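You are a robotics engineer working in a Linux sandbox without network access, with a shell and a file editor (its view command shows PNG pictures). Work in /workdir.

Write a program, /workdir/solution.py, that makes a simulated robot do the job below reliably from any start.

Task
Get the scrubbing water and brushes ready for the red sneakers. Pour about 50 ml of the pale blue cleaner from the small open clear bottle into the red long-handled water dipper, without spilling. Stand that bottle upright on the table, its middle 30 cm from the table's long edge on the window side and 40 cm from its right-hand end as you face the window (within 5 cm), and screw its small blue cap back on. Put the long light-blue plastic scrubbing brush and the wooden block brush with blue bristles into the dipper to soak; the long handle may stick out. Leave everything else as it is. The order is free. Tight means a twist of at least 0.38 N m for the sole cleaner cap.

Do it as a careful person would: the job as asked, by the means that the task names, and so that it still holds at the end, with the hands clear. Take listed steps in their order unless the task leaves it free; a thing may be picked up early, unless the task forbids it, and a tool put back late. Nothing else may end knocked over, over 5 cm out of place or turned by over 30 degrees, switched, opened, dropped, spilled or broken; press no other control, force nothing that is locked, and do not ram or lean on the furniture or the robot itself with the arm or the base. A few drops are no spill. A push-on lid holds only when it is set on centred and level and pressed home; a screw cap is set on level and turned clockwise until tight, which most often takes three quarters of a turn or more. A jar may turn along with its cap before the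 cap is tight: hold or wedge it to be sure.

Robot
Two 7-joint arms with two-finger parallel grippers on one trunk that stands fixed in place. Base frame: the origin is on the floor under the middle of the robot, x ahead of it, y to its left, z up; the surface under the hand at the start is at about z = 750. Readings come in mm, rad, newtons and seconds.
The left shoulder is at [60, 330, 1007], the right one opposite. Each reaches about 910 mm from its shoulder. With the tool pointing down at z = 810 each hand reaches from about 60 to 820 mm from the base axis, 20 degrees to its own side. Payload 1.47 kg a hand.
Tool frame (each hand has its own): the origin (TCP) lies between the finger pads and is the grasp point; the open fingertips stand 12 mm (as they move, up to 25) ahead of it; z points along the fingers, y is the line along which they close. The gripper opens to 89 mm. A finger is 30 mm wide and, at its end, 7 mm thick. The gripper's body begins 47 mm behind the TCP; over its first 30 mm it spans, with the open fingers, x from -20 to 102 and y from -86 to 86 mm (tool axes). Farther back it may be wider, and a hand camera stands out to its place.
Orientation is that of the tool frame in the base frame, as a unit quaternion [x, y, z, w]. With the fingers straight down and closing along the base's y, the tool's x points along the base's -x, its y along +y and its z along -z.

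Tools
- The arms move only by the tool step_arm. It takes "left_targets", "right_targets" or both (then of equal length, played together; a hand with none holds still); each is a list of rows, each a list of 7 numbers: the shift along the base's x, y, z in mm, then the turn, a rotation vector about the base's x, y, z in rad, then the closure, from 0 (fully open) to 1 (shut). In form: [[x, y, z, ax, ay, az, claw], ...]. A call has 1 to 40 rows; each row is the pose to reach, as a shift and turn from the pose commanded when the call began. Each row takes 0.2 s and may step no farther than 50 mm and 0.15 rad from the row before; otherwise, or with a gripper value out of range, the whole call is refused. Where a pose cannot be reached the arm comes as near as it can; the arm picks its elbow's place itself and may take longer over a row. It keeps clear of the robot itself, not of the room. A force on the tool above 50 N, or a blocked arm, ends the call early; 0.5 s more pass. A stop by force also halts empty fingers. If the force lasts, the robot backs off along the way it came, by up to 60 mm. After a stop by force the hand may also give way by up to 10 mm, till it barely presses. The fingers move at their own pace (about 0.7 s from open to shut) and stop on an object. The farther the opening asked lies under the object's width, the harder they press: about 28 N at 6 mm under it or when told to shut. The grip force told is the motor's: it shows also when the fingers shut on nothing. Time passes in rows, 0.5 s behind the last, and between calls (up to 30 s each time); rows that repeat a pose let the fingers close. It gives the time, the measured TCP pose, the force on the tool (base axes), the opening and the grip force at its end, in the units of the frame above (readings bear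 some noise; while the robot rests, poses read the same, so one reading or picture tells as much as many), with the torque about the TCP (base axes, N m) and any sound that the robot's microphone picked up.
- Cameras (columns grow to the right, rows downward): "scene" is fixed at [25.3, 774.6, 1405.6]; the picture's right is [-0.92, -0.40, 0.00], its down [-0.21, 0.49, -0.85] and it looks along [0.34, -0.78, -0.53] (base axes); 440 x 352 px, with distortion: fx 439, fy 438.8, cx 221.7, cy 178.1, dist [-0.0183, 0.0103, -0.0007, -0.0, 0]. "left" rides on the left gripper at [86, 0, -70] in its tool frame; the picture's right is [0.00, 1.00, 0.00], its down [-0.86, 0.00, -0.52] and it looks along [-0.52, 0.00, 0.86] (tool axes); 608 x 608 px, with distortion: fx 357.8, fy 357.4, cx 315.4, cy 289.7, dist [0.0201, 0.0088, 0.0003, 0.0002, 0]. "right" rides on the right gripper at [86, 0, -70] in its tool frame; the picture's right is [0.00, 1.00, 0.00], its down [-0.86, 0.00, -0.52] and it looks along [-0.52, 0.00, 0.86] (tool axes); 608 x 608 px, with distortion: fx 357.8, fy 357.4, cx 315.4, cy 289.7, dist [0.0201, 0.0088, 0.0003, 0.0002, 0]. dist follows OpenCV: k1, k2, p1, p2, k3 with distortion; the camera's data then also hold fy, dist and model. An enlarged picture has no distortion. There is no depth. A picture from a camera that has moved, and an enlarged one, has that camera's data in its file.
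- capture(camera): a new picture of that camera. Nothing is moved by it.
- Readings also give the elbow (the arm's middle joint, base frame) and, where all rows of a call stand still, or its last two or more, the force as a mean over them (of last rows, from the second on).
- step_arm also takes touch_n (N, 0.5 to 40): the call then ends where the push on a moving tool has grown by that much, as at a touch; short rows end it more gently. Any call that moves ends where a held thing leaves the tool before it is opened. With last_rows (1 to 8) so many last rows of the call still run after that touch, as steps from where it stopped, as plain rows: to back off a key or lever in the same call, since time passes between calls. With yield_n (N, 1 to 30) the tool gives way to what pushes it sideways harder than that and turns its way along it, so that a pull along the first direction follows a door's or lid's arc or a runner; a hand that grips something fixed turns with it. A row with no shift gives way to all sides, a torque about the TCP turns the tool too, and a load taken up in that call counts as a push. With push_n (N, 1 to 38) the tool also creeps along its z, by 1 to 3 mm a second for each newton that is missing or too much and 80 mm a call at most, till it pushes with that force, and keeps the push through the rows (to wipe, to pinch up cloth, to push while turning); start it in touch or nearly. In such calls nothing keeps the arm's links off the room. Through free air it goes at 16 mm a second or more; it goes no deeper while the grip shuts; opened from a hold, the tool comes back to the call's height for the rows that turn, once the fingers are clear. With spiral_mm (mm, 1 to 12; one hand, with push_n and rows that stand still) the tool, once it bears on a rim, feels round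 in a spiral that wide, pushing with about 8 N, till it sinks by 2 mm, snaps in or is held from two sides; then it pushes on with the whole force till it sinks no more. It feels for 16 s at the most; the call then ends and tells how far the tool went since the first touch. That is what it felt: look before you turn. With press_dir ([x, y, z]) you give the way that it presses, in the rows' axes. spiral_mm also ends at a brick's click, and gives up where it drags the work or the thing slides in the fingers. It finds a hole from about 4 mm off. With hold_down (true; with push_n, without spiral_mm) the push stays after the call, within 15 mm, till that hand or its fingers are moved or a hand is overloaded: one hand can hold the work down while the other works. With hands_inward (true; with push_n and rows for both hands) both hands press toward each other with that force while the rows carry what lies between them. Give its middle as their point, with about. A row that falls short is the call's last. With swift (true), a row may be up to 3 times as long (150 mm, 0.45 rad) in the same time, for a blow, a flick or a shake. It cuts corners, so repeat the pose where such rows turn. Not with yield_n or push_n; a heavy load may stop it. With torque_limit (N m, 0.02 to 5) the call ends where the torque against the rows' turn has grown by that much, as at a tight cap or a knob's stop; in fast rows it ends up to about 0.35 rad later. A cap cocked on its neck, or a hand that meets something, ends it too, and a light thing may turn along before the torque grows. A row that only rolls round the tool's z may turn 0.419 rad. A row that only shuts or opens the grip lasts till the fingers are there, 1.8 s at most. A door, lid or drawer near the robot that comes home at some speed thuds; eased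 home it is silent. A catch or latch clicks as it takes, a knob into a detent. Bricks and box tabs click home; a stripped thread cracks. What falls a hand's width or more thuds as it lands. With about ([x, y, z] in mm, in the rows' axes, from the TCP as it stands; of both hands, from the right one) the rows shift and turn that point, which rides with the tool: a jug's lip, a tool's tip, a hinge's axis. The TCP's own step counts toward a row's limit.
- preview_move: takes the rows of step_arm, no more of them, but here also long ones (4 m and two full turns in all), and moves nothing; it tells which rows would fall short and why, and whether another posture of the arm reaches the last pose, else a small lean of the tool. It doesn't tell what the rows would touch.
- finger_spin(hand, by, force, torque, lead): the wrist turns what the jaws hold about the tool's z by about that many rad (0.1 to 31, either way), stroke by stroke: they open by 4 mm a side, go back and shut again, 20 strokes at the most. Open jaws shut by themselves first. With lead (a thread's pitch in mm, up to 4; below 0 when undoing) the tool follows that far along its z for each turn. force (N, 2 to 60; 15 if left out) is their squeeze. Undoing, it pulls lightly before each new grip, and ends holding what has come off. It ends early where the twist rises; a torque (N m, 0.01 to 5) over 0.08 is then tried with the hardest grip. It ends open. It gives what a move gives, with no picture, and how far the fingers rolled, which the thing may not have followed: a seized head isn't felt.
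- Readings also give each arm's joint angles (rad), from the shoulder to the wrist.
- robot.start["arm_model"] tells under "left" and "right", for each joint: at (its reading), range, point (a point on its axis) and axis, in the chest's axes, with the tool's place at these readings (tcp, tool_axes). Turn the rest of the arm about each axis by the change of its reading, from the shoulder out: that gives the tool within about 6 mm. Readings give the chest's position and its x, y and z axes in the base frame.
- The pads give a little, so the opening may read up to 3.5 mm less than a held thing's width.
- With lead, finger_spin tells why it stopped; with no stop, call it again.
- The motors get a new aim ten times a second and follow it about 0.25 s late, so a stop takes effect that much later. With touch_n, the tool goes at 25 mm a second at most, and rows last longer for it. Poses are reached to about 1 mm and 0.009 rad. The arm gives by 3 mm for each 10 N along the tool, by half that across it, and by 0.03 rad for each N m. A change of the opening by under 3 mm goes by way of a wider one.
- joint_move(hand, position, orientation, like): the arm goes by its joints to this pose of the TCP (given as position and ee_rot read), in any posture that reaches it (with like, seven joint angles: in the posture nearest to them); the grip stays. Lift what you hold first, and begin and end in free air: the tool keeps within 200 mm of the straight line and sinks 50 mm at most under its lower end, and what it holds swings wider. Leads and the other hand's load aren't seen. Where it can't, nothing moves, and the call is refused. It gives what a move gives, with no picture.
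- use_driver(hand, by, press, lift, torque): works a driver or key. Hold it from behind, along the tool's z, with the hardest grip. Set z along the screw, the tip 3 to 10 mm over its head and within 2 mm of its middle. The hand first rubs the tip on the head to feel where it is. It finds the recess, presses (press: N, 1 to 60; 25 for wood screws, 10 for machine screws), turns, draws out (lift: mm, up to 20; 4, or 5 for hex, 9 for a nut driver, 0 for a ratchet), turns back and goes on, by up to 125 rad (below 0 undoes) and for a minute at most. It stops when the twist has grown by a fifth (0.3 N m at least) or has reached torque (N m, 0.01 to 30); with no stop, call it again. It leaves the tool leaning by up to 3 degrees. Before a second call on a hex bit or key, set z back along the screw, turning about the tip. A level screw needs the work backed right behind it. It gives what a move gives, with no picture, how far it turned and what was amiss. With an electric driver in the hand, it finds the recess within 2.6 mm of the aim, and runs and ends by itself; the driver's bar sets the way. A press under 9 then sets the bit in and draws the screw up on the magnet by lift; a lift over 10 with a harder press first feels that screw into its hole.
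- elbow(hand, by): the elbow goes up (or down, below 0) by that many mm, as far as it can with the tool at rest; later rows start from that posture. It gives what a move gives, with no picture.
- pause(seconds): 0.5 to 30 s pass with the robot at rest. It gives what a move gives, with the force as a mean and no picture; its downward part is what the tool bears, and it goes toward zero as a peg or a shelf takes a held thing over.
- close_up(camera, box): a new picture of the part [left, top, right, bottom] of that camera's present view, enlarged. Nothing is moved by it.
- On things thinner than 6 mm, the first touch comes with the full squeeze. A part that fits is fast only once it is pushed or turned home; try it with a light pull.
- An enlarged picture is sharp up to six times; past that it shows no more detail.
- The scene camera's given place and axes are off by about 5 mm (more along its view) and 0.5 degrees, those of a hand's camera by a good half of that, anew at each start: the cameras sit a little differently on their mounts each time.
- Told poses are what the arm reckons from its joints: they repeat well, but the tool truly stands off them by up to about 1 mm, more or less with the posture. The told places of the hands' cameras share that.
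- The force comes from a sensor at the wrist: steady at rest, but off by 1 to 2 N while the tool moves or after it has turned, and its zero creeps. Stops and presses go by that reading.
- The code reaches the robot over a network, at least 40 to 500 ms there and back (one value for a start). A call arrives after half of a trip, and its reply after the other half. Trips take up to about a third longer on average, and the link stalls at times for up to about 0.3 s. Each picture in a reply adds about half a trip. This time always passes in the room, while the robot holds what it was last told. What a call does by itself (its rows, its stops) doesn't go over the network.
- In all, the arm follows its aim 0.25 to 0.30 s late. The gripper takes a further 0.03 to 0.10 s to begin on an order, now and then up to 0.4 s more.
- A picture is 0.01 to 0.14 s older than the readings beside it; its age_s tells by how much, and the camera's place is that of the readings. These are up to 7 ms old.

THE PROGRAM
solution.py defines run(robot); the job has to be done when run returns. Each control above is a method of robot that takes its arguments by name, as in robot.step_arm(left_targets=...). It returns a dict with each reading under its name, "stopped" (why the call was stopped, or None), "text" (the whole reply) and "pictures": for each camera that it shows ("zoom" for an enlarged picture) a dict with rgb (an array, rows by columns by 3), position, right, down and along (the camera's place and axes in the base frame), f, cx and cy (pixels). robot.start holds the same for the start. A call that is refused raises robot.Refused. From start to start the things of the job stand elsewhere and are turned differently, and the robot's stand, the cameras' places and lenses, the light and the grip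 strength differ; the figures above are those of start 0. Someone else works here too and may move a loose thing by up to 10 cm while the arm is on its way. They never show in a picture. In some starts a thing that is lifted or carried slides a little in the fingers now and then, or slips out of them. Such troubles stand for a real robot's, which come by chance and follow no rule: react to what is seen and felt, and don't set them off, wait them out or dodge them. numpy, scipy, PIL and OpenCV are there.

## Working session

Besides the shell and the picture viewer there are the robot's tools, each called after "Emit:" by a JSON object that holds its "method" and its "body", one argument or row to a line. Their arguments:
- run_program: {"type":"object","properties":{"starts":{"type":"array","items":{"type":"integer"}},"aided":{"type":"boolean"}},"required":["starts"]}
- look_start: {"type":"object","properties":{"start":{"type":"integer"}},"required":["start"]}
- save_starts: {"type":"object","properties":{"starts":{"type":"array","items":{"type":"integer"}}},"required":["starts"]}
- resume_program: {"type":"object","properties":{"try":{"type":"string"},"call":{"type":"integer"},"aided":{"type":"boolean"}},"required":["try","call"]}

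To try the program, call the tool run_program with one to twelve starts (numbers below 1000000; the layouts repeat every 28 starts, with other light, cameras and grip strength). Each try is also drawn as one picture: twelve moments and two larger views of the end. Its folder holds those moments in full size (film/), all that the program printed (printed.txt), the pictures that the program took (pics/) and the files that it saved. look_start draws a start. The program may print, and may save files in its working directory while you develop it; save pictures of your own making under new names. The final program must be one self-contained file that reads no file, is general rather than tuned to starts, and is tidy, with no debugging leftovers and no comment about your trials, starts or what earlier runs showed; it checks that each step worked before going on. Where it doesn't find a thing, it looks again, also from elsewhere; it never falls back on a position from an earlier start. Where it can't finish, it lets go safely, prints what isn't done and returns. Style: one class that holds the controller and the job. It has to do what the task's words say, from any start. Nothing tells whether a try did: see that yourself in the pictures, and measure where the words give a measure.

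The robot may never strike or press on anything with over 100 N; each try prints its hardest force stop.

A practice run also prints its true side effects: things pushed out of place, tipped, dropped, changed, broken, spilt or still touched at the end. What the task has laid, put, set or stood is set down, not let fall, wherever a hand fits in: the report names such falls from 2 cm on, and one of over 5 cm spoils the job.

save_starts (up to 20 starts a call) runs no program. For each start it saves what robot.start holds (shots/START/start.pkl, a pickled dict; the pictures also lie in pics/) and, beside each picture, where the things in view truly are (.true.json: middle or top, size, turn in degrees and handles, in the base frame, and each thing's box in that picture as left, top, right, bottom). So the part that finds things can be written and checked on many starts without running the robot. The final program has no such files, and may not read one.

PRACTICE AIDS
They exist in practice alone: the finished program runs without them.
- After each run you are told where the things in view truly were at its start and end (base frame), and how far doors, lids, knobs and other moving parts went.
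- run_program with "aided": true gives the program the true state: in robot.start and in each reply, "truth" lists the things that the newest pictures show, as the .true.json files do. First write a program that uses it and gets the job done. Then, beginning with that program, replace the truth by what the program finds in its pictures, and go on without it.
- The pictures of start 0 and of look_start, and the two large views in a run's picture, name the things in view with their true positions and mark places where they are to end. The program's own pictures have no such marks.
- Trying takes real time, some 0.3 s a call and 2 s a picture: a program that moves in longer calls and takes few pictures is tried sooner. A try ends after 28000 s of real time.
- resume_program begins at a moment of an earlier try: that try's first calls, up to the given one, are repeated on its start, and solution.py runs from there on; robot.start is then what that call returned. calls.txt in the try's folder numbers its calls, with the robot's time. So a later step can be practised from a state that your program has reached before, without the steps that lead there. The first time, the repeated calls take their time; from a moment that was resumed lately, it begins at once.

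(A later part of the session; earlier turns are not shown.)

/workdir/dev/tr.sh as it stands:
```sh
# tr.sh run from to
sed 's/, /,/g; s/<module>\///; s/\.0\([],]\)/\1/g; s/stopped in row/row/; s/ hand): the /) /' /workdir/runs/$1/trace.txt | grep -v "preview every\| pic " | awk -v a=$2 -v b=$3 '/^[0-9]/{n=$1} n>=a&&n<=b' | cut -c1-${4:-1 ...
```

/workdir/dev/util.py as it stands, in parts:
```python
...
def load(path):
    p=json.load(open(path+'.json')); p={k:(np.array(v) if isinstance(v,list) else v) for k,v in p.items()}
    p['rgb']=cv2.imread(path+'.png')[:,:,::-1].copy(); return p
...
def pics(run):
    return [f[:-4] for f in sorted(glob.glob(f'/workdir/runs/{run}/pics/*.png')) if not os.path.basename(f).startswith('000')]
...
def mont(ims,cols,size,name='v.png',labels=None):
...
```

```bash
cd /workdir/dev; sh tr.sh 012_start11 50 200
```

```text
50 85.8 close_bottle/pick_cap/move r [470,-282,775.9] F [0.5,-0.6,-0.7] Tz -0.06 w 46.4 0.0 q [-0.1,0.2,0.2,2.5,-0.1,0.5,0.5]  
51 87.2 pick_cap/take/grip r [470,-281.9,776] F [0.4,-0.4,-0.6] Tz -0.07 w 29.5 28.5 q [-0.1,0.2,0.2,2.5,-0.1,0.5,0.5]  
      TRUE cap [469,-282,757] yaw -90.0 tilt 0 [750,764]
     see_slide ('cap',[-3.5,-0.4,-3.7,-0.5,2.5],0.86) (0.0s)
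53 90.0 close_bottle/pick_cap/move r [468.4,-281.2,1059.7] F [0.5,-0.4,-0.8] Tz -0.07 w 29.5 27.6 q [-0.1,-0.2,0.2,2,0.1,1.4,0.3]  
     rate_routes ([0.4,0.6,0.8],[-0.1,-0.2,0.2,2,0,1.4,0.3]) (0.0s)
55 94.4 go_to/choose/move r [537.9,-464.1,1149.9] F [0.3,-0.2,-0.6] Tz -0.01 w 29.5 28.1 q [-0.2,0.1,-0.4,1.5,0.7,1.7,-1.8]  
     choose [0] (0.1s)
      TRUE cap [541,-454,1134] yaw -8.0 tilt 40 [1117,1152]
     still_there ('bottle',True,{'at': [609.6,-266,750],'share': 1.0}) (0.0s)
     rate_routes ([10.5,21.2,21.8,22.2],[0.5,0.4,0.5,1.7,1.3,0.1,1.6]) (0.2s)
57 99.1 hold_bottle/approach/choose l [570.7,-197.4,1060.2] F [0.5,-0.4,-0.3] Tz -0.04 w 88.9 0.0 q [0.5,0.4,0.5,1.7,1.3,0.1,1.6]  
     choose [-61.3] (0.2s)
59 101.0 hold_bottle/approach/move l [569.8,-197.7,950.1] F [0.6,-0.3,-0.4] Tz -0.05 w 72.0 0.0 q [0.4,0.6,0.5,1.6,2.1,0.1,0.7]  
      TRUE cap [542,-454,1134] yaw -8.0 tilt 40 [1117,1152]
     still_there ('bottle',True,{'at': [609.5,-266.1,750],'share': 1.0}) (0.0s)
61 102.8 hold_bottle/approach/move l [569.7,-197.1,860.3] F [0.7,-0.2,-0.7] Tz -0.06 w 72.0 0.1 q [0.6,0.7,0.3,1.6,2.4,0.2,0.4]  
      TRUE cap [541,-454,1134] yaw -8.0 tilt 40 [1117,1152]
     still_there ('bottle',True,{'at': [609.5,-266.1,750],'share': 1.0}) (0.0s)
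63 105.3 close_bottle/hold_bottle/move l [603.7,-260,823.8] F [0.6,-0.1,-0.5] Tz -0.06 w 72.0 0.0 q [0.6,1,0.3,1.1,2.1,0.1,0.6]  
64 106.3 close_bottle/hold_bottle/move l [605,-259.5,823.6] F [0.2,-0.5,-0.3] Tz 0.0 w 72.0 0.1 q [0.6,1,0.3,1.1,2.1,0.1,0.6]  
65 108.3 hold_bottle/take/grip l [605.2,-259.4,824] F [0.1,-0.6,-0.6] Tz 0.03 w 43.6 28.3 q [0.6,1,0.3,1.1,2.2,0.1,0.6]  
66 112.6 close_bottle/seat_cap/move r [608.8,-266.3,925] F [0.6,0.1,-0.4] Tz -0.06 w 29.5 28.1 q [0.2,0.3,-0.1,1.8,0,1.1,0.4]  
      TRUE bottle [609,-267,808] yaw -125.0 tilt 0 [750,866]
      TRUE cap [607,-266,910] yaw -94.0 tilt 0 [903,917]
     see_slide ('cap',[-4,-0,0.1,-0.8,2.6],0.99) (0.1s)
68 114.5 close_bottle/seat_cap/move r [608.8,-267.1,894.2] F [0.5,-0.4,-0.7] Tz -0.06 w 29.5 28.2 q [0.2,0.3,-0.1,1.8,0,1,0.4]  
69 117.8 close_bottle/seat_cap/move r [610.4,-266.6,880.7] F [0.4,-0.1,0.5] Tz 0.0 w 29.5 27.9 q [0.2,0.4,-0.1,1.8,0,1,0.4] STOP row 11 (right) force on the tool changed by as much as was as
70 122.6 close_bottle/screw_cap/move r [608.9,-267.4,879.8] F [-3.8,-0.8,3.4] Tz 0.01 w 29.5 28.2 q [0.4,0.4,-0.3,1.8,0.1,1,1.9]  
71 124.6 screw_cap/let_go/grip r [608.1,-267.6,879.8] F [-0.5,0,-0.2] Tz -0.02 w 40.3 0.1 q [0.4,0.4,-0.3,1.8,0.1,1,1.9]  
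72 127.8 close_bottle/screw_cap/move r [610.2,-265.5,878.4] F [0.3,0.2,0] Tz -0.02 w 40.3 0.1 q [0.2,0.4,-0.1,1.8,0,1,0.4]  
73 129.5 screw_cap/take/grip r [610.1,-266,878.5] F [0,-1.2,0] Tz 0.0 w 29.9 27.9 q [0.2,0.4,-0.1,1.8,0,1,0.4]  
74 134.3 close_bottle/screw_cap/move r [610,-266,877.3] F [-3.7,-2.4,4] Tz 0.0 w 29.9 27.9 q [0.4,0.4,-0.3,1.8,0.1,1,1.9]  
75 136.3 screw_cap/let_go/grip r [609.3,-266.7,877.2] F [-0.8,-0.1,-0.1] Tz 0.0 w 39.6 0.1 q [0.4,0.4,-0.3,1.8,0.1,0.9,1.9]  
76 139.5 close_bottle/screw_cap/move r [610.1,-265,876.8] F [0,-0.1,-0.1] Tz -0.02 w 39.6 0.1 q [0.2,0.4,-0.1,1.8,0,0.9,0.4]  
77 140.8 screw_cap/take/grip r [609.9,-265.6,876.9] F [-0.2,-2,0.8] Tz -0.01 w 29.5 27.9 q [0.2,0.4,-0.1,1.8,0,0.9,0.4]  
78 145.8 close_bottle/screw_cap/move r [609.5,-265.8,876.3] F [-3.5,-2.8,3.1] Tz 0.02 w 29.5 28.1 q [0.4,0.4,-0.3,1.8,0.1,0.9,1.9]  
79 147.8 screw_cap/let_go/grip r [608.8,-266.1,875.8] F [-0.6,0.1,-0.2] Tz -0.01 w 40.3 0.1 q [0.4,0.4,-0.3,1.8,0.1,0.9,1.9]  
80 151.0 close_bottle/screw_cap/move r [609.7,-265.3,876.9] F [0.3,0,0.1] Tz 0.0 w 40.3 0.0 q [0.2,0.4,-0.1,1.8,0,1,0.4]  
81 152.2 screw_cap/take/grip r [609.8,-265.9,877.1] F [0,-1.4,0.5] Tz 0.0 w 29.9 28.0 q [0.2,0.4,-0.1,1.8,0,1,0.4]  
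82 157.4 close_bottle/screw_cap/move r [608.9,-266,876.4] F [-0.9,-1.3,0.3] Tz -0.03 w 29.9 28.0 q [0.3,0.4,-0.3,1.8,0.1,1,1.7] STOP row 20 (right) torque grew by the amount asked; the comma
83 158.7 close_bottle/let_go/grip r [609,-265.8,876.4] F [-0.3,0,-0.1] Tz -0.01 w 54.7 0.1 q [0.3,0.4,-0.3,1.8,0.1,0.9,1.7]  
84 159.9 close_bottle/move r [609.4,-265.7,935.7] F [-0.4,0.1,0.2] Tz -0.02 w 54.7 0.0 q [0.3,0.3,-0.3,1.7,0.1,1.1,1.7]  
      TRUE bottle [609,-265,808] yaw -125.0 tilt 0 [750,866]
      TRUE cap [609,-265,862] yaw -83.0 tilt 0 [855,869]
     rate_routes ([0,0,0],[-0.6,0.4,0,1.2,0.6,2,-2]) (0.0s)
86 161.8 choose/rise/move r [609.4,-266,1059.2] F [0,0,-0.3] Tz -0.01 w 54.7 0.0 q [0.3,0.3,-0.3,1.4,0.1,1.4,1.7]  
87 166.8 watch/go_to/choose r [537.7,-463.3,1149.7] F [-0.2,0.3,0.8] Tz -0.04 w 54.7 0.0 q [-0.5,0.1,-0.1,1.5,0.7,1.7,-1.8]  
     choose [0] (0.1s)
89 168.7 close_bottle/let_go/grip l [605.5,-258.5,824] F [0.2,-0.4,-0.2] Tz -0.01 w 71.6 0.1 q [0.6,1,0.3,1.1,2.1,0.1,0.6]  
90 170.5 close_bottle/move l [571.8,-195,860.3] F [0.4,-0.8,-0.5] Tz 0.0 w 71.6 0.1 q [0.5,0.7,0.3,1.6,2.3,0.2,0.5]  
      TRUE bottle [609,-266,808] yaw -125.0 tilt 0 [750,866]
      TRUE cap [609,-266,862] yaw -83.0 tilt 0 [855,869]
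92 172.9 close_bottle/rise/move l [571.4,-195.2,1059.8] F [0.3,-0.2,-0.4] Tz -0.02 w 71.6 0.0 q [0.4,0.4,0.5,1.7,1.3,0.1,1.6]  
     rate_routes ([3.5,3.8,3.9,4.4],[0.6,-0.6,0.2,2.3,0.1,1.4,2.4]) (0.2s)
94 176.1 soak_block_brush/approach/choose l [248,68,1060.5] F [0.2,0.2,0.1] Tz -0.01 w 71.6 0.0 q [0.6,-0.6,0.2,2.3,0.1,1.4,2.4]  
     choose [0,90,0] (0.2s)
96 177.8 soak_block_brush/approach/move l [248,67.4,939.3] F [0.2,0.2,-0.7] Tz -0.03 w 55.4 0.0 q [0.6,-0.5,0.3,2.6,0.2,1.1,2.4]  
     still_there ('block brush',True,{'at': [246.4,70.6,750],'azimuth': 89.7,'share': 0.85}) (0.0s)
98 179.7 soak_block_brush/approach/move l [245.9,70.5,860.1] F [0.2,0.1,-0.1] Tz -0.01 w 55.4 0.1 q [0.6,-0.4,0.3,2.7,0.2,0.8,2.4]  
     still_there ('block brush',True,{'at': [245.7,70.2,750],'azimuth': 89.7,'share': 0.84}) (0.0s)
100 182.2 soak_block_brush/move l [246.1,69.6,781.5] F [0.4,-0.2,-0.4] Tz -0.02 w 55.4 0.1 q [0.6,-0.1,0.4,2.8,0.1,0.4,2.5]  
101 183.6 soak_block_brush/take/grip l [246.4,69.6,782] F [0.1,0.1,-0.4] Tz -0.02 w 33.8 27.2 q [0.6,-0.1,0.4,2.8,0.1,0.4,2.4]  
102 185.8 soak_block_brush/move l [245.7,70.4,972.3] F [0.4,-0.6,-0.8] Tz -0.02 w 33.8 27.7 q [0.6,-0.5,0.3,2.5,0.1,1.2,2.4]  
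     rate_routes ([1.4,1.5,1.6,1.7],[0.9,-0.5,0.1,2.5,0,1.2,2.5]) (0.1s)
104 191.8 soak_block_brush/choose/move l [367.9,-34.8,971.7] F [0.2,0.4,-0.6] Tz -0.03 w 33.5 27.9 q [0.8,0,0.1,2,-0,1.1,-0]  
     choose [-51.2] (0.1s)
      TRUE block [369,-35,951] yaw 128.0 tilt 2 [927,974]
106 193.7 soak_block_brush/move l [368.1,-33.8,908.5] F [0.5,0.1,-0.7] Tz -0.03 w 33.5 28.1 q [0.8,0.1,0.1,2.1,-0,0.9,-0]  
107 197.9 soak_block_brush/move l [367,-33.9,837.8] F [-0.9,0.8,0.6] Tz 0.0 w 33.5 27.9 q [0.9,0.2,0,2.2,-0,0.8,-0] STOP row 15 (left) force on the tool changed by as much as was asked; the 
108 199.1 soak_block_brush/let_go/grip l [368.4,-34.6,837.6] F [-0.4,0.1,0.2] Tz 0.0 w 43.9 0.0 q [0.9,0.2,0,2.2,-0,0.8,-0]  
109 201.1 soak_block_brush/rise/move l [367.7,-34.3,1061] F [-0.5,0.3,0.2] Tz 0.0 w 43.6 0.0 q [0.8,-0,0,1.8,-0,1.4,-0]  
      TRUE block [351,-40,818] yaw 113.0 tilt 101 [797,839]
     rate_routes ([1,4.1,4.3,12.1],[0.4,-0.5,0.2,2.2,0.1,1.4,1.7]) (0.1s)
111 204.7 soak_long_brush/approach/choose l [332.7,124.3,1060.4] F [-0.2,0.1,0] Tz 0.01 w 43.6 0.1 q [0.4,-0.5,0.2,2.2,0.1,1.4,1.8]  
     choose [90,20] (0.2s)
113 206.4 soak_long_brush/approach/move l [332.5,124.6,959.6] F [-0.3,0.2,-0.1] Tz 0.01 w 46.1 0.1 q [0.4,-0.4,0.2,2.5,0.1,1.1,1.8]  
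      TRUE block [351,-40,818] yaw 113.0 tilt 100 [797,839]
     still_there ('long brush',True,{'at': [336.3,136.3,750],'azimuth': 68.7}) (0.0s)
115 208.1 soak_long_brush/approach/move l [328.8,117.6,899.7] F [-0.4,0.1,0.1] Tz 0.0 w 46.1 0.1 q [0.4,-0.3,0.2,2.6,0.1,0.9,1.8]  
Traceback (most recent call last):
  File "solution.py",line 1109,in run
    try: _run(_Spy(robot))
         ~~~~^^^^^^^^^^^^^
  File "solution.py",line 1064,in run
    Job(robot).run()
    ~~~~~~~~~~~~~~^^
  File "solution.py",line 1060,in run
    step()
    ~~~~^^
  File "solution.py",line 1038,in soak_long_brush
    option,_ = self.approach(hand,name,options,route,46)
                ~~~~~~~~~~~~~^^^^^^^^^^^^^^^^^^^^^^^^^^^^^^^^
  File "solution.py",line 766,in approach
    if not self.still_there(name,picture):
           ~~~~~~~~~~~~~~~~^^^^^^^^^^^^^^^
  File "solution.py",line 1098,in g
    t=_time.process_time(); o=f(*a,**k); _log('    ',name,show(o,*a),'(%.1fs)'%(_time.process_time()-t)); return o
                              ~^^^^^^^^
  File "solution.py",line 748,in still_there
    raise RuntimeError(f"the {name} is not where it was")
RuntimeError: the long brush is not where it was
```

```bash
cd /workdir/dev; sh tr.sh 012_start10 30 39 150 | grep -v "^  File\|\^\|^    [a-z]"; grep -n "TRUE [^bdlc]" ../runs/012*/trace.txt; echo; sh tr.sh 012_start25 33 39 150; sh tr.sh 012_start25 52 70 230 | grep -v "^  File\|\^\|^    [a-z]\|rate_\|still\|1134" ; echo; sh tr.sh 012_start12 121 127 250| grep -v "^  File\|\^\|^    [a-z]"; python3 -c "
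from util import *
mont([load(f)['rgb'] for f in (pics('012_start10')[-1],pics('012_start11')[-1],pics('012_start25')[-1],pics('012_start12')[-1])],4,380)"
```

```text
30 48.7 pour_cleaner/pour/move r [372.8,-14,1013.3] F [-0.1,-0.1,-0.1] Tz -0.03 w 42.7 28.1 q [0.2,-0.2,0.1,2.4,1.4,1.3,-2.2]  
     rate_routes ([0.1,0.1,0.4,1.2],[0.2,-0.2,0,2.4,1.4,1.3,-2.2]) (0.1s)
32 51.6 stand_bottle/choose/move r [612.4,-171.3,1013.6] F [-0.5,0.3,-0.4] Tz -0.08 w 42.7 27.9 q [0.1,0,-0,2.3,1.9,0.7,-2.3]  
     choose [48.2] (0.2s)
33 53.3 pour_cleaner/stand_bottle/move r [611.9,-171.5,863.8] F [-0.4,0.4,-0.3] Tz -0.08 w 42.7 28.4 q [0.1,0.3,-0,2.3,2.1,0.9,-2.7]  
      TRUE bottle [612,-172,826] yaw 1.0 tilt 1 [767,885]
     see_slide ('bottle',[-1,-0.7,-40.1,0.5,-0.7],1.0) (0.2s)
35 54.5 stand_bottle/set_down/move r [612.6,-170.5,855.7] F [-0.1,0.2,-0.2] Tz -0.04 w 42.7 27.9 q [0.1,0.4,-0,2.3,2.1,0.9,-2.7]  
36 56.4 stand_bottle/set_down/move r [612.5,-170.2,846] F [0.5,0,-0.1] Tz 0.04 w 42.7 28.0 q [0.1,0.4,-0,2.3,2.2,0.9,-2.7] STOP row 7 (right) force on
37 57.4 stand_bottle/let_go/grip r [612.6,-170.4,846] F [-0.1,-0.3,-0.1] Tz 0.01 w 72.4 0.0 q [0.1,0.4,-0,2.3,2.1,0.9,-2.7]  
38 58.9 pour_cleaner/stand_bottle/move r [551.7,-238.6,834.3] F [0.1,0,-0.2] Tz 0.0 w 72.4 0.0 q [-0,0.3,-0.1,2.5,2,1.1,-2.7]  
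      TRUE bottle [611,-171,808] yaw 0.0 tilt 0 [750,866]
Traceback (most recent call last):
RuntimeError: the bottle is not where it was


33 52.9 pour_cleaner/stand_bottle/move r [697.8,-218.2,841.5] F [0.4,3.9,-0.3] Tz -0.39 w 42.9 25.9 q [0,0.6,-0,2,2.1,0.8,-2.6]  
      TRUE bottle [696,-219,848] yaw 65.0 tilt 0 [790,907]
     see_slide ('bottle',[0.9,-3.4,-1.9,-0.2,-0.4],0.93) (0.2s)
35 54.5 stand_bottle/set_down/move r [697.5,-217.5,810] F [0.5,4.1,-0.5] Tz -0.38 w 42.9 25.9 q [0,0.6,-0,2,2.2,0.9,-2.7]  
36 56.4 stand_bottle/set_down/move r [698,-217.3,800.6] F [0.1,-0.5,0.3] Tz 0.02 w 42.9 25.0 q [0,0.7,-0,2,2.2,0.9,-2.7] STOP row 7 (right) force on t
37 57.7 stand_bottle/let_go/grip r [697.9,-217.3,800.6] F [0.2,-0.2,-0.3] Tz 0.03 w 72.0 0.0 q [0,0.7,-0,2,2.2,0.9,-2.7]  
38 59.4 pour_cleaner/stand_bottle/move r [627.9,-280.2,834.3] F [0,-0.4,-0.2] Tz 0.05 w 72.0 0.1 q [-0.1,0.4,-0.1,2.2,2,1,-2.7]  
      TRUE bottle [696,-219,808] yaw 65.0 tilt 0 [750,866]
     still_there ('bottle',True,{'at': [701.6,-219.4,750],'share': 0.93}) (0.0s)
     see_level 36.75 (0.1s)
     rate_routes ([0.1,0.1,0.1,0.1],[0.2,0.2,-0,1.6,0,1.4,-0.6]) (0.4s)
53 81.5 close_bottle/pick_cap/move r [565.8,-232.5,1059.3] F [0.2,-0.9,0.9] Tz -0.01 w 29.6 27.4 q [-0,0.1,0.3,1.6,-0,1.4,0.5]  
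55 85.5 go_to/choose/move r [630.2,-415.9,1149.4] F [0.8,-0.8,-0.1] Tz 0.08 w 29.6 28.2 q [-0.5,0.3,0,1.2,0.7,1.6,-1.6]  
     choose [0] (0.1s)
      TRUE cap [634,-406,1136] yaw -10.0 tilt 40 [1119,1153]
57 89.2 hold_bottle/approach/choose l [622.8,-193.4,1060.5] F [0.2,0,0.1] Tz -0.01 w 88.9 0.1 q [0.5,0.5,0.4,1.5,-1.5,0.6,-1.6]  
     choose [-18.4] (0.2s)
59 91.2 hold_bottle/approach/move l [623.5,-191.2,950.2] F [-0.5,0,0.1] Tz 0.02 w 72.0 0.0 q [0.6,0.7,0.3,1.5,-1.8,0.5,-1.2]  
61 93.3 hold_bottle/approach/move l [623.4,-192.7,860.2] F [-0.4,-0.1,0.9] Tz 0.03 w 72.0 0.1 q [0.6,0.8,0.2,1.5,-2,0.5,-1]  
63 95.5 close_bottle/hold_bottle/move l [690.1,-214.3,823.2] F [-0.5,0.1,0.6] Tz 0.01 w 72.0 0.1 q [0.6,1.1,0.2,1,-1.9,0.5,-1.2]  
64 96.3 close_bottle/hold_bottle/move l [691.4,-215.3,824.4] F [-0.2,-0.2,0.6] Tz 0.04 w 72.0 0.1 q [0.6,1.1,0.2,1,-1.9,0.5,-1.2]  
65 98.0 hold_bottle/take/grip l [691.3,-215.2,824.3] F [-0.5,0.1,0.7] Tz 0.01 w 43.7 27.9 q [0.6,1.1,0.2,1,-1.9,0.5,-1.2]  
66 101.1 close_bottle/seat_cap/move r [699.2,-216.9,923.5] F [-0.2,-0.6,0.1] Tz -0.03 w 29.6 27.6 q [0.2,0.7,-0,1.2,0,1.3,-0.3]  
      TRUE bottle [697,-217,808] yaw 65.0 tilt 0 [750,866]
      TRUE cap [699,-217,913] yaw -51.0 tilt 0 [906,920]
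     see_slide ('cap',[-2.1,-5,1,-0.7,3.7],0.93) (0.0s)
68 102.7 close_bottle/seat_cap/move r [699.5,-218.7,892.5] F [-0.1,-1.1,0.7] Tz -0.01 w 29.6 27.8 q [0.2,0.7,-0,1.3,0,1.1,-0.3]  
69 104.8 close_bottle/seat_cap/move r [699.7,-217.9,885.9] F [-0.2,0.2,1.2] Tz 0.01 w 29.6 27.9 q [0.2,0.7,-0,1.3,0,1.1,-0.3] STOP row 7 (right) force on the tool changed by as much as was asked; the commanded pose now l 
70 122.0 close_bottle/seat_cap r [700.5,-221.8,885.8] F [-0.1,5.3,7.8] Tz -0.05 w 29.6 28.3 q [0.2,0.7,0,1.3,0,1.1,-0.3]  ['the right tool went since the first touch: [0.6,-3.8,-0.1]']
Traceback (most recent call last):
RuntimeError: the cap does not go over the neck


122 233.5 soak_long_brush/choose/move l [373.4,-22.6,1052.5] F [0.5,0,-0.7] Tz 0.05 w 22.0 28.0 q [0.6,0.7,0.5,0.9,-0.2,2.2,0.2]  
     choose [-46.6] (0.1s)
      TRUE long [380,-30,1024] yaw 134.0 tilt 46 [929,1119]
124 236.0 soak_long_brush/move l [373.6,-22.8,953.6] F [0,-0.1,0] Tz 0.0 w 22.0 27.7 q [0.5,0.6,0.5,1.3,-0.2,1.9,0.2]  
125 238.7 soak_long_brush/move l [372.6,-23.2,917.9] F [0.6,1,-0.2] Tz 0.1 w 22.0 28.2 q [0.5,0.6,0.5,1.4,-0.2,1.8,0.2] STOP row 9 (left) force on the tool changed by as much as was asked; the commanded pose now li 
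126 240.0 soak_long_brush/let_go/grip l [372.5,-24,917.9] F [0,0.3,0] Tz 0.02 w 35.7 0.1 q [0.5,0.7,0.5,1.4,-0.2,1.8,0.2]  
127 242.1 soak_long_brush/move l [396.8,-48.7,1033.1] F [0.2,-0.1,-0.3] Tz 0.0 w 35.7 0.0 q [0.7,1,0.4,0.4,-0.3,2.4,0.1]  ['left hand out of reach,approached as far as the arm can: row 6 (row 6: the arm is stretched; short by 19.0 mm and 0.0 rad)']
Traceback (most recent call last):
RuntimeError: the left hand fell short of its aim
```

View /workdir/dev/v.png

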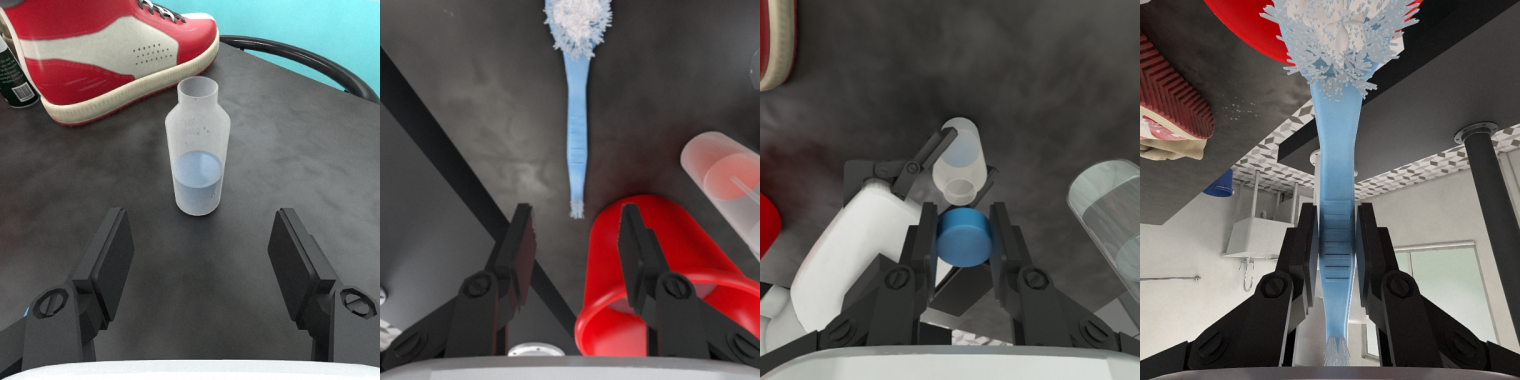

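```bash
cd /workdir/dev && ls -la . src && cat src/a_head.py src/b_arm.py
```

```text
.:
total 9304
drwxr-xr-x 3 agent agent    4096 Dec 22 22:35 .
drwxr-xr-x 7 agent agent    4096 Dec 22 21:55 ..
-rw-r--r-- 1 agent agent    3306 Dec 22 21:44 base.py
-rw-r--r-- 1 agent agent     163 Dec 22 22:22 build.sh
-rw-r--r-- 1 agent agent    3008 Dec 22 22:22 dbg.py
-rw-r--r-- 1 agent agent     382 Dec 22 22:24 ed.py
-rw-r--r-- 1 agent agent    2528 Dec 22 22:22 fake.py
-rw-r--r-- 1 agent agent    2079 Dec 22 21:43 kin.py
-rw-r--r-- 1 agent agent    1068 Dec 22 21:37 m1.py
-rw-r--r-- 1 agent agent     488 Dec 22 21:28 m2.py
-rw-r--r-- 1 agent agent    1610 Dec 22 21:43 m3.py
-rw-r--r-- 1 agent agent 2923045 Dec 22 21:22 m_left.png
-rw-r--r-- 1 agent agent 2648723 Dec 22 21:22 m_right.png
-rw-r--r-- 1 agent agent 3033300 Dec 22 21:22 m_scene.png
-rw-r--r-- 1 agent agent   53707 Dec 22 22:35 main.py
-rw-r--r-- 1 agent agent     604 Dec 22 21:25 mont.py
drwxr-xr-x 2 agent agent    4096 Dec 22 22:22 src
-rw-r--r-- 1 agent agent     513 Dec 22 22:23 t.py
-rw-r--r-- 1 agent agent     244 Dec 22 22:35 tr.sh
-rw-r--r-- 1 agent agent    1121 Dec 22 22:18 tv.py
-rw-r--r-- 1 agent agent    3532 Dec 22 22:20 util.py
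-rw-r--r-- 1 agent agent  788154 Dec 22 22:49 v.png

src:
total 68
drwxr-xr-x 2 agent agent  4096 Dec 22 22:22 .
drwxr-xr-x 3 agent agent  4096 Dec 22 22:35 ..
-rw-r--r-- 1 agent agent  6351 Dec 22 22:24 a_head.py
-rw-r--r-- 1 agent agent  4789 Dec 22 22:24 b_arm.py
-rw-r--r-- 1 agent agent 15694 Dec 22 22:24 c_vision.py
-rw-r--r-- 1 agent agent 26873 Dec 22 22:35 d_job.py
"""Gets the scrubbing water and the brushes ready for the red sneakers.

The robot surveys the table with its hand cameras, pours the cleaner into the dipper, stands the
bottle at its place, screws the cap on while the other hand holds the bottle, and lays both brushes
into the dipper. Lengths are in mm and angles in degrees unless a name says otherwise.
"""
import itertools

import cv2
import numpy as np
from scipy import ndimage, optimize
from scipy.spatial.transform import Rotation

UP = np.array([0.0, 0.0, 1.0])
TABLE = 750.0               # height of the table top
HIGH = 310.0                # the hands travel this far above the table
CARRY = 190.0               # and the foot of a carried thing this far
FULL_OPENING, BOTTLE_OPENING = 88.7, 72.0

# The job's measures.
DOSE_ML = 50.0
FROM_WINDOW_EDGE, FROM_RIGHT_END = 300.0, 400.0
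TIGHT_NM = 0.38

# Round things as (radius, height) from the foot up, and every thing's length, width and height.
BOTTLE = [(22, 0), (22, 90), (12, 103), (12, 116)]
CAP = [(15, 0), (15, 14)]
BOWL = [(64, 0), (68, 5), (78, 110), (84, 113), (84, 117)]
SIZE = {"bottle": (44, 44, 116), "cap": (30, 30, 14), "dipper": (168, 168, 117),
        "long brush": (235, 40, 30), "block brush": (112, 34, 43)}
BOTTLE_WALL = 1.0
LIP_HEAD = 3.5              # the liquid stands this far above the lip when the flow dies down
CAP_SEAT = 109.0            # height of the cap's lower edge where it meets the bottle's thread

# Places (x, y) and tool azimuths from which the table is surveyed; each hand rests at its last one.
LOOKOUTS = {"right": [((560, -130), 0), ((560, -440), 0)], "left": [((520, 100), 0), ((350, 210), -35)]}
SPARE_LOOKOUTS = {"right": [((330, -200), 20), ((680, -250), 0)], "left": [((300, 20), -45), ((450, 340), 0)]}

# Cells of the space over the table.
CELL = 10.0
GRID = np.stack(np.meshgrid(np.arange(100, 1100, CELL), np.arange(-800, 700, CELL), TABLE + np.arange(5, 200, CELL),
                            indexing="ij"), -1)


# ---------------------------------------------------------------- geometry

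def heading(azimuth):
    """The level unit vector that points along an azimuth."""
    return np.array([np.cos(np.radians(azimuth)), np.sin(np.radians(azimuth)), 0.0])


def azimuth_of(vector):
    return float(np.degrees(np.arctan2(vector[1], vector[0])))


def on_table(xy):
    return np.array([xy[0], xy[1], TABLE])


def apart(a, b):
    """The level distance between two points."""
    return float(np.hypot(a[0] - b[0], a[1] - b[1]))


def turned(axis, angle):
    return Rotation.from_rotvec(np.asarray(axis) * np.radians(angle)).as_matrix()


def frame(azimuth, pitch, camera_below=False):
    """Tool axes with the fingers along an azimuth, pitched down, and closing level."""
    z = heading(azimuth) * np.cos(np.radians(pitch)) - UP * np.sin(np.radians(pitch))
    y = heading(azimuth + (90 if camera_below else -90))
    return np.column_stack([np.cross(y, z), y, z])


def turned_surface(profile):
    """Points all over the side of a round thing, about its foot."""
    radii, heights = np.array(profile, float).T
    height, angle = np.meshgrid(np.linspace(0, heights[-1], int(heights[-1]) + 1), np.radians(np.arange(0, 360, 3)))
    radius = np.interp(height, heights, radii)
    return np.stack([radius * np.cos(angle), radius * np.sin(angle), height], -1).reshape(-1, 3)


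def between(start, end, shares):
    """Positions and axes at those shares of the straight way between two poses."""
    turn = Rotation.from_matrix(end[1] @ start[1].T).as_rotvec()
    shares = np.asarray(shares)[:, None]
    return start[0] + shares * (end[0] - start[0]), Rotation.from_rotvec(shares * turn).as_matrix() @ start[1]


def angle_between(axes, other):
    return float(np.degrees(Rotation.from_matrix(other @ axes.T).magnitude()))


def raised(pose, by):
    return pose[0] + UP * by, pose[1]


def at_height(pose, height):
    return on_table(pose[0]) + UP * height, pose[1]


def backed_off(pose, by):
    return pose[0] - pose[1][:, 2] * by, pose[1]


def footprint(name, thing, margin):
    """The cells of the grid over a thing, widened by a margin."""
    length, width, _ = SIZE[name]
    offset, along = (GRID[:, :, :1] - thing["at"])[..., :2], heading(thing.get("azimuth", 0))[:2]
    nearest = np.clip(offset @ along, (width - length) / 2, (length - width) / 2)[..., None] * along
    return np.linalg.norm(offset - nearest, axis=-1) <= width / 2 + margin


def bottle_volume(level):
    """The millilitres in the upright bottle at a level below its shoulder."""
    return np.pi * (BOTTLE[0][0] - BOTTLE_WALL) ** 2 * (level - BOTTLE_WALL) / 1000


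def tilt_to_keep(volume):
    """The tilt at which the bottle keeps that many millilitres."""
    radii, heights = np.array(BOTTLE, float).T
    x, z = np.meshgrid(np.arange(-radii[0], radii[0], 0.25), np.arange(BOTTLE_WALL, heights[-1], 0.25))
    cells = 2 * np.sqrt(np.maximum((np.interp(z, heights, radii) - BOTTLE_WALL) ** 2 - x * x, 0)) / 16000
    tilts = np.radians(np.arange(110, 30, -1))
    kept = [cells[(z - heights[-1]) * np.cos(tilt) - (x - radii[-1] + BOTTLE_WALL) * np.sin(tilt) < LIP_HEAD].sum()
            for tilt in tilts]
    return float(np.degrees(np.interp(volume, kept, tilts)))


# ---------------------------------------------------------------- the arms

def fingertip_lead(opening):
    """How far the fingertips stand ahead of the TCP."""
    return float(np.interp(opening, [0, 30, 60, 89], [25, 24, 19.5, 12]))


def hand_spheres(opening):
    """The gripper, its camera and the wrist as rows of x, y, z and radius in the tool frame."""
    tip, knuckle = fingertip_lead(opening), np.interp(opening, [0, 89], [48, 86])
    spheres = [(0, y, -67, 25) for y in (-28, 0, 28)]
    spheres += [(0, 0, -170, 40), (0, 0, -210, 42), (0, 0, -250, 44), (-46, 0, -90, 18), (-46, 0, -105, 18)]
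    spheres += [(91, 0, -80, 20), (60, 0, -103, 10)]
    for side in (-1, 1):
        spheres += [(x, side * (opening / 2 + 4), tip - back, 5.5) for x in (-10, 0, 10) for back in (5, 18, 31)]
        spheres += [(x, side * (opening / 2 + 11), tip - 45, 9) for x in (-7, 7)]
        spheres += [(0, side * (opening / 2 + knuckle + 4) / 2, tip - 56, 10), (0, side * (knuckle - 8), tip - 68, 9)]
        spheres += [(0, side * 19, -97, 32), (0, side * 10, -130, 37)]
    return np.array(spheres, float)


def read_arm(start, hand):
    """An arm's model in the base frame."""
    model, origin, chest = start["arm_model"][hand], np.array(start["chest position"]), np.array(start["chest axes"])
    axis = np.array(model["axis"]) @ chest
    low, high = np.array(model["range"]).T
    return {"axis": axis / np.linalg.norm(axis, axis=1, keepdims=True), "at": np.array(model["at"]),
            "links": np.vstack([model["point"], model["tcp"]]) @ chest + origin,
            "tool": (np.array(model["tool_axes"]) @ chest).T, "low": low, "high": high}


def arm_pose(arm, postures):
    """The TCP, the tool's axes, and the joints' places and axes for rows of joint angles."""
    turn = np.tile(np.eye(3), (len(postures), 1, 1))
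    place = np.tile(arm["links"][0], (len(postures), 1))
    places, axes = [], []
    for joint, axis in enumerate(arm["axis"]):
        places.append(place)
        axes.append(turn @ axis)
        angle, cross = (postures[:, joint] - arm["at"][joint])[:, None, None], np.cross(np.eye(3), axis)
        turn = turn @ (np.eye(3) + np.sin(angle) * cross + (1 - np.cos(angle)) * (cross @ cross))
        place = place + turn @ (arm["links"][joint + 1] - arm["links"][joint])
    return place, turn @ arm["tool"], np.stack(places, 1), np.stack(axes, 1)


def arm_reach(arm, positions, tools, postures, rounds):
    """Moves rows of joint angles toward tool poses, favouring a high elbow; also gives what is missed."""
    for left in range(rounds, -1, -1):
        tcp, tool, places, axes = arm_pose(arm, postures)
        miss = np.hstack([(positions - tcp) / 300, Rotation.from_matrix(tools @ tool.transpose(0, 2, 1)).as_rotvec()])
        if left:
            effect = np.concatenate([np.cross(axes, tcp[:, None] - places) / 300, axes], 2)
            jacobian = effect.transpose(0, 2, 1)
            inverse = effect @ np.linalg.inv(jacobian @ effect + 1e-3 * np.eye(6))
            elbow = np.cross(axes, places[:, 3:4] - places)[..., 2:] / 600 * (np.arange(7) < 3)[:, None] * (left > 3)
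            step = (inverse @ (miss[..., None] - jacobian @ elbow) + elbow)[..., 0]
            step *= 0.4 / np.maximum(abs(step).max(1, keepdims=True), 0.4)
            postures = np.clip(postures + step, arm["low"], arm["high"])
    return postures, np.linalg.norm(miss, axis=1)


def seed_postures(arm, position):
    """Postures that face a position, one for each way of holding the wrist."""
    wrists = [(0, 1.2, 0), (2.2, 0.7, -2.2), (-2.2, 0.7, 2.2), (2.2, 0.7, 0.8), (-2.2, 0.7, -0.8)]
    postures = np.array([(0, 0.3, 0, 1.8, *wrist) for wrist in wrists])
    facing = azimuth_of(arm_pose(arm, postures)[0][0] - arm["links"][0])
    postures[:, 0] = np.radians((azimuth_of(position - arm["links"][0]) - facing + 180) % 360 - 180)
    return postures


def rate_routes(arm, routes, seeds, opening, room):
    """The cost of each route and the posture to begin it in, out of that route's seed postures.

    A route is a list of poses. It costs for joint travel and for coming near to the joints' ends or to things.
    """
    count, shares = len(seeds[0]), np.linspace(0.25, 1, 4)
    legs = [[between(a, b, shares) for a, b in zip(route, route[1:])] for route in routes]
    positions = np.repeat([np.vstack([route[0][0], *(leg[0] for leg in way)]) for route, way in zip(routes, legs)], count, 0)
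    tools = np.repeat([np.vstack([[route[0][1]], *(leg[1] for leg in way)]) for route, way in zip(routes, legs)], count, 0)
    first = postures = arm_reach(arm, positions[:, 0], tools[:, 0], np.vstack(seeds), 30)[0]
    spheres = hand_spheres(opening)
    radii = np.append(spheres[:, 3], [48] * 3)
    cost, margins, gaps = 2 * first[:, 2] ** 2 + 3 * (first[:, 5] < 0), np.inf, np.inf
    for position, tool in zip(positions.transpose(1, 0, 2), tools.transpose(1, 0, 2, 3)):
        before = postures
        postures, miss = arm_reach(arm, position, tool, postures, 5)
        cost += 0.3 * ((postures - before) ** 2).sum(1) + 1000 * (miss > 0.01)
        margins = np.minimum(margins, np.minimum(postures - arm["low"], arm["high"] - postures))
        places = arm_pose(arm, postures)[2]
        forearm = [places[:, 5:6] + share * (places[:, 4:5] - places[:, 5:6]) for share in (0, 0.5, 1)]
        middles = np.hstack([position[:, None] + spheres[:, :3] @ tool.transpose(0, 2, 1), *forearm])
        cells = np.moveaxis((middles - GRID[0, 0, 0]) / CELL, -1, 0)
        gaps = np.minimum(gaps, ndimage.map_coordinates(room, cells, order=1, mode="nearest") - radii)
    cost += (np.maximum(0.45 - margins, 0) ** 2).sum(1) / 0.15 ** 2
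    cost += (np.maximum(30 - gaps, 0) ** 2).sum(1) / 30 ** 2 + (np.clip(8 - gaps, 0, 20) ** 2).sum(1) / 5 ** 2
    best = cost.reshape(-1, count).argmin(1) + count * np.arange(len(routes))
    return cost[best], first[best]
```

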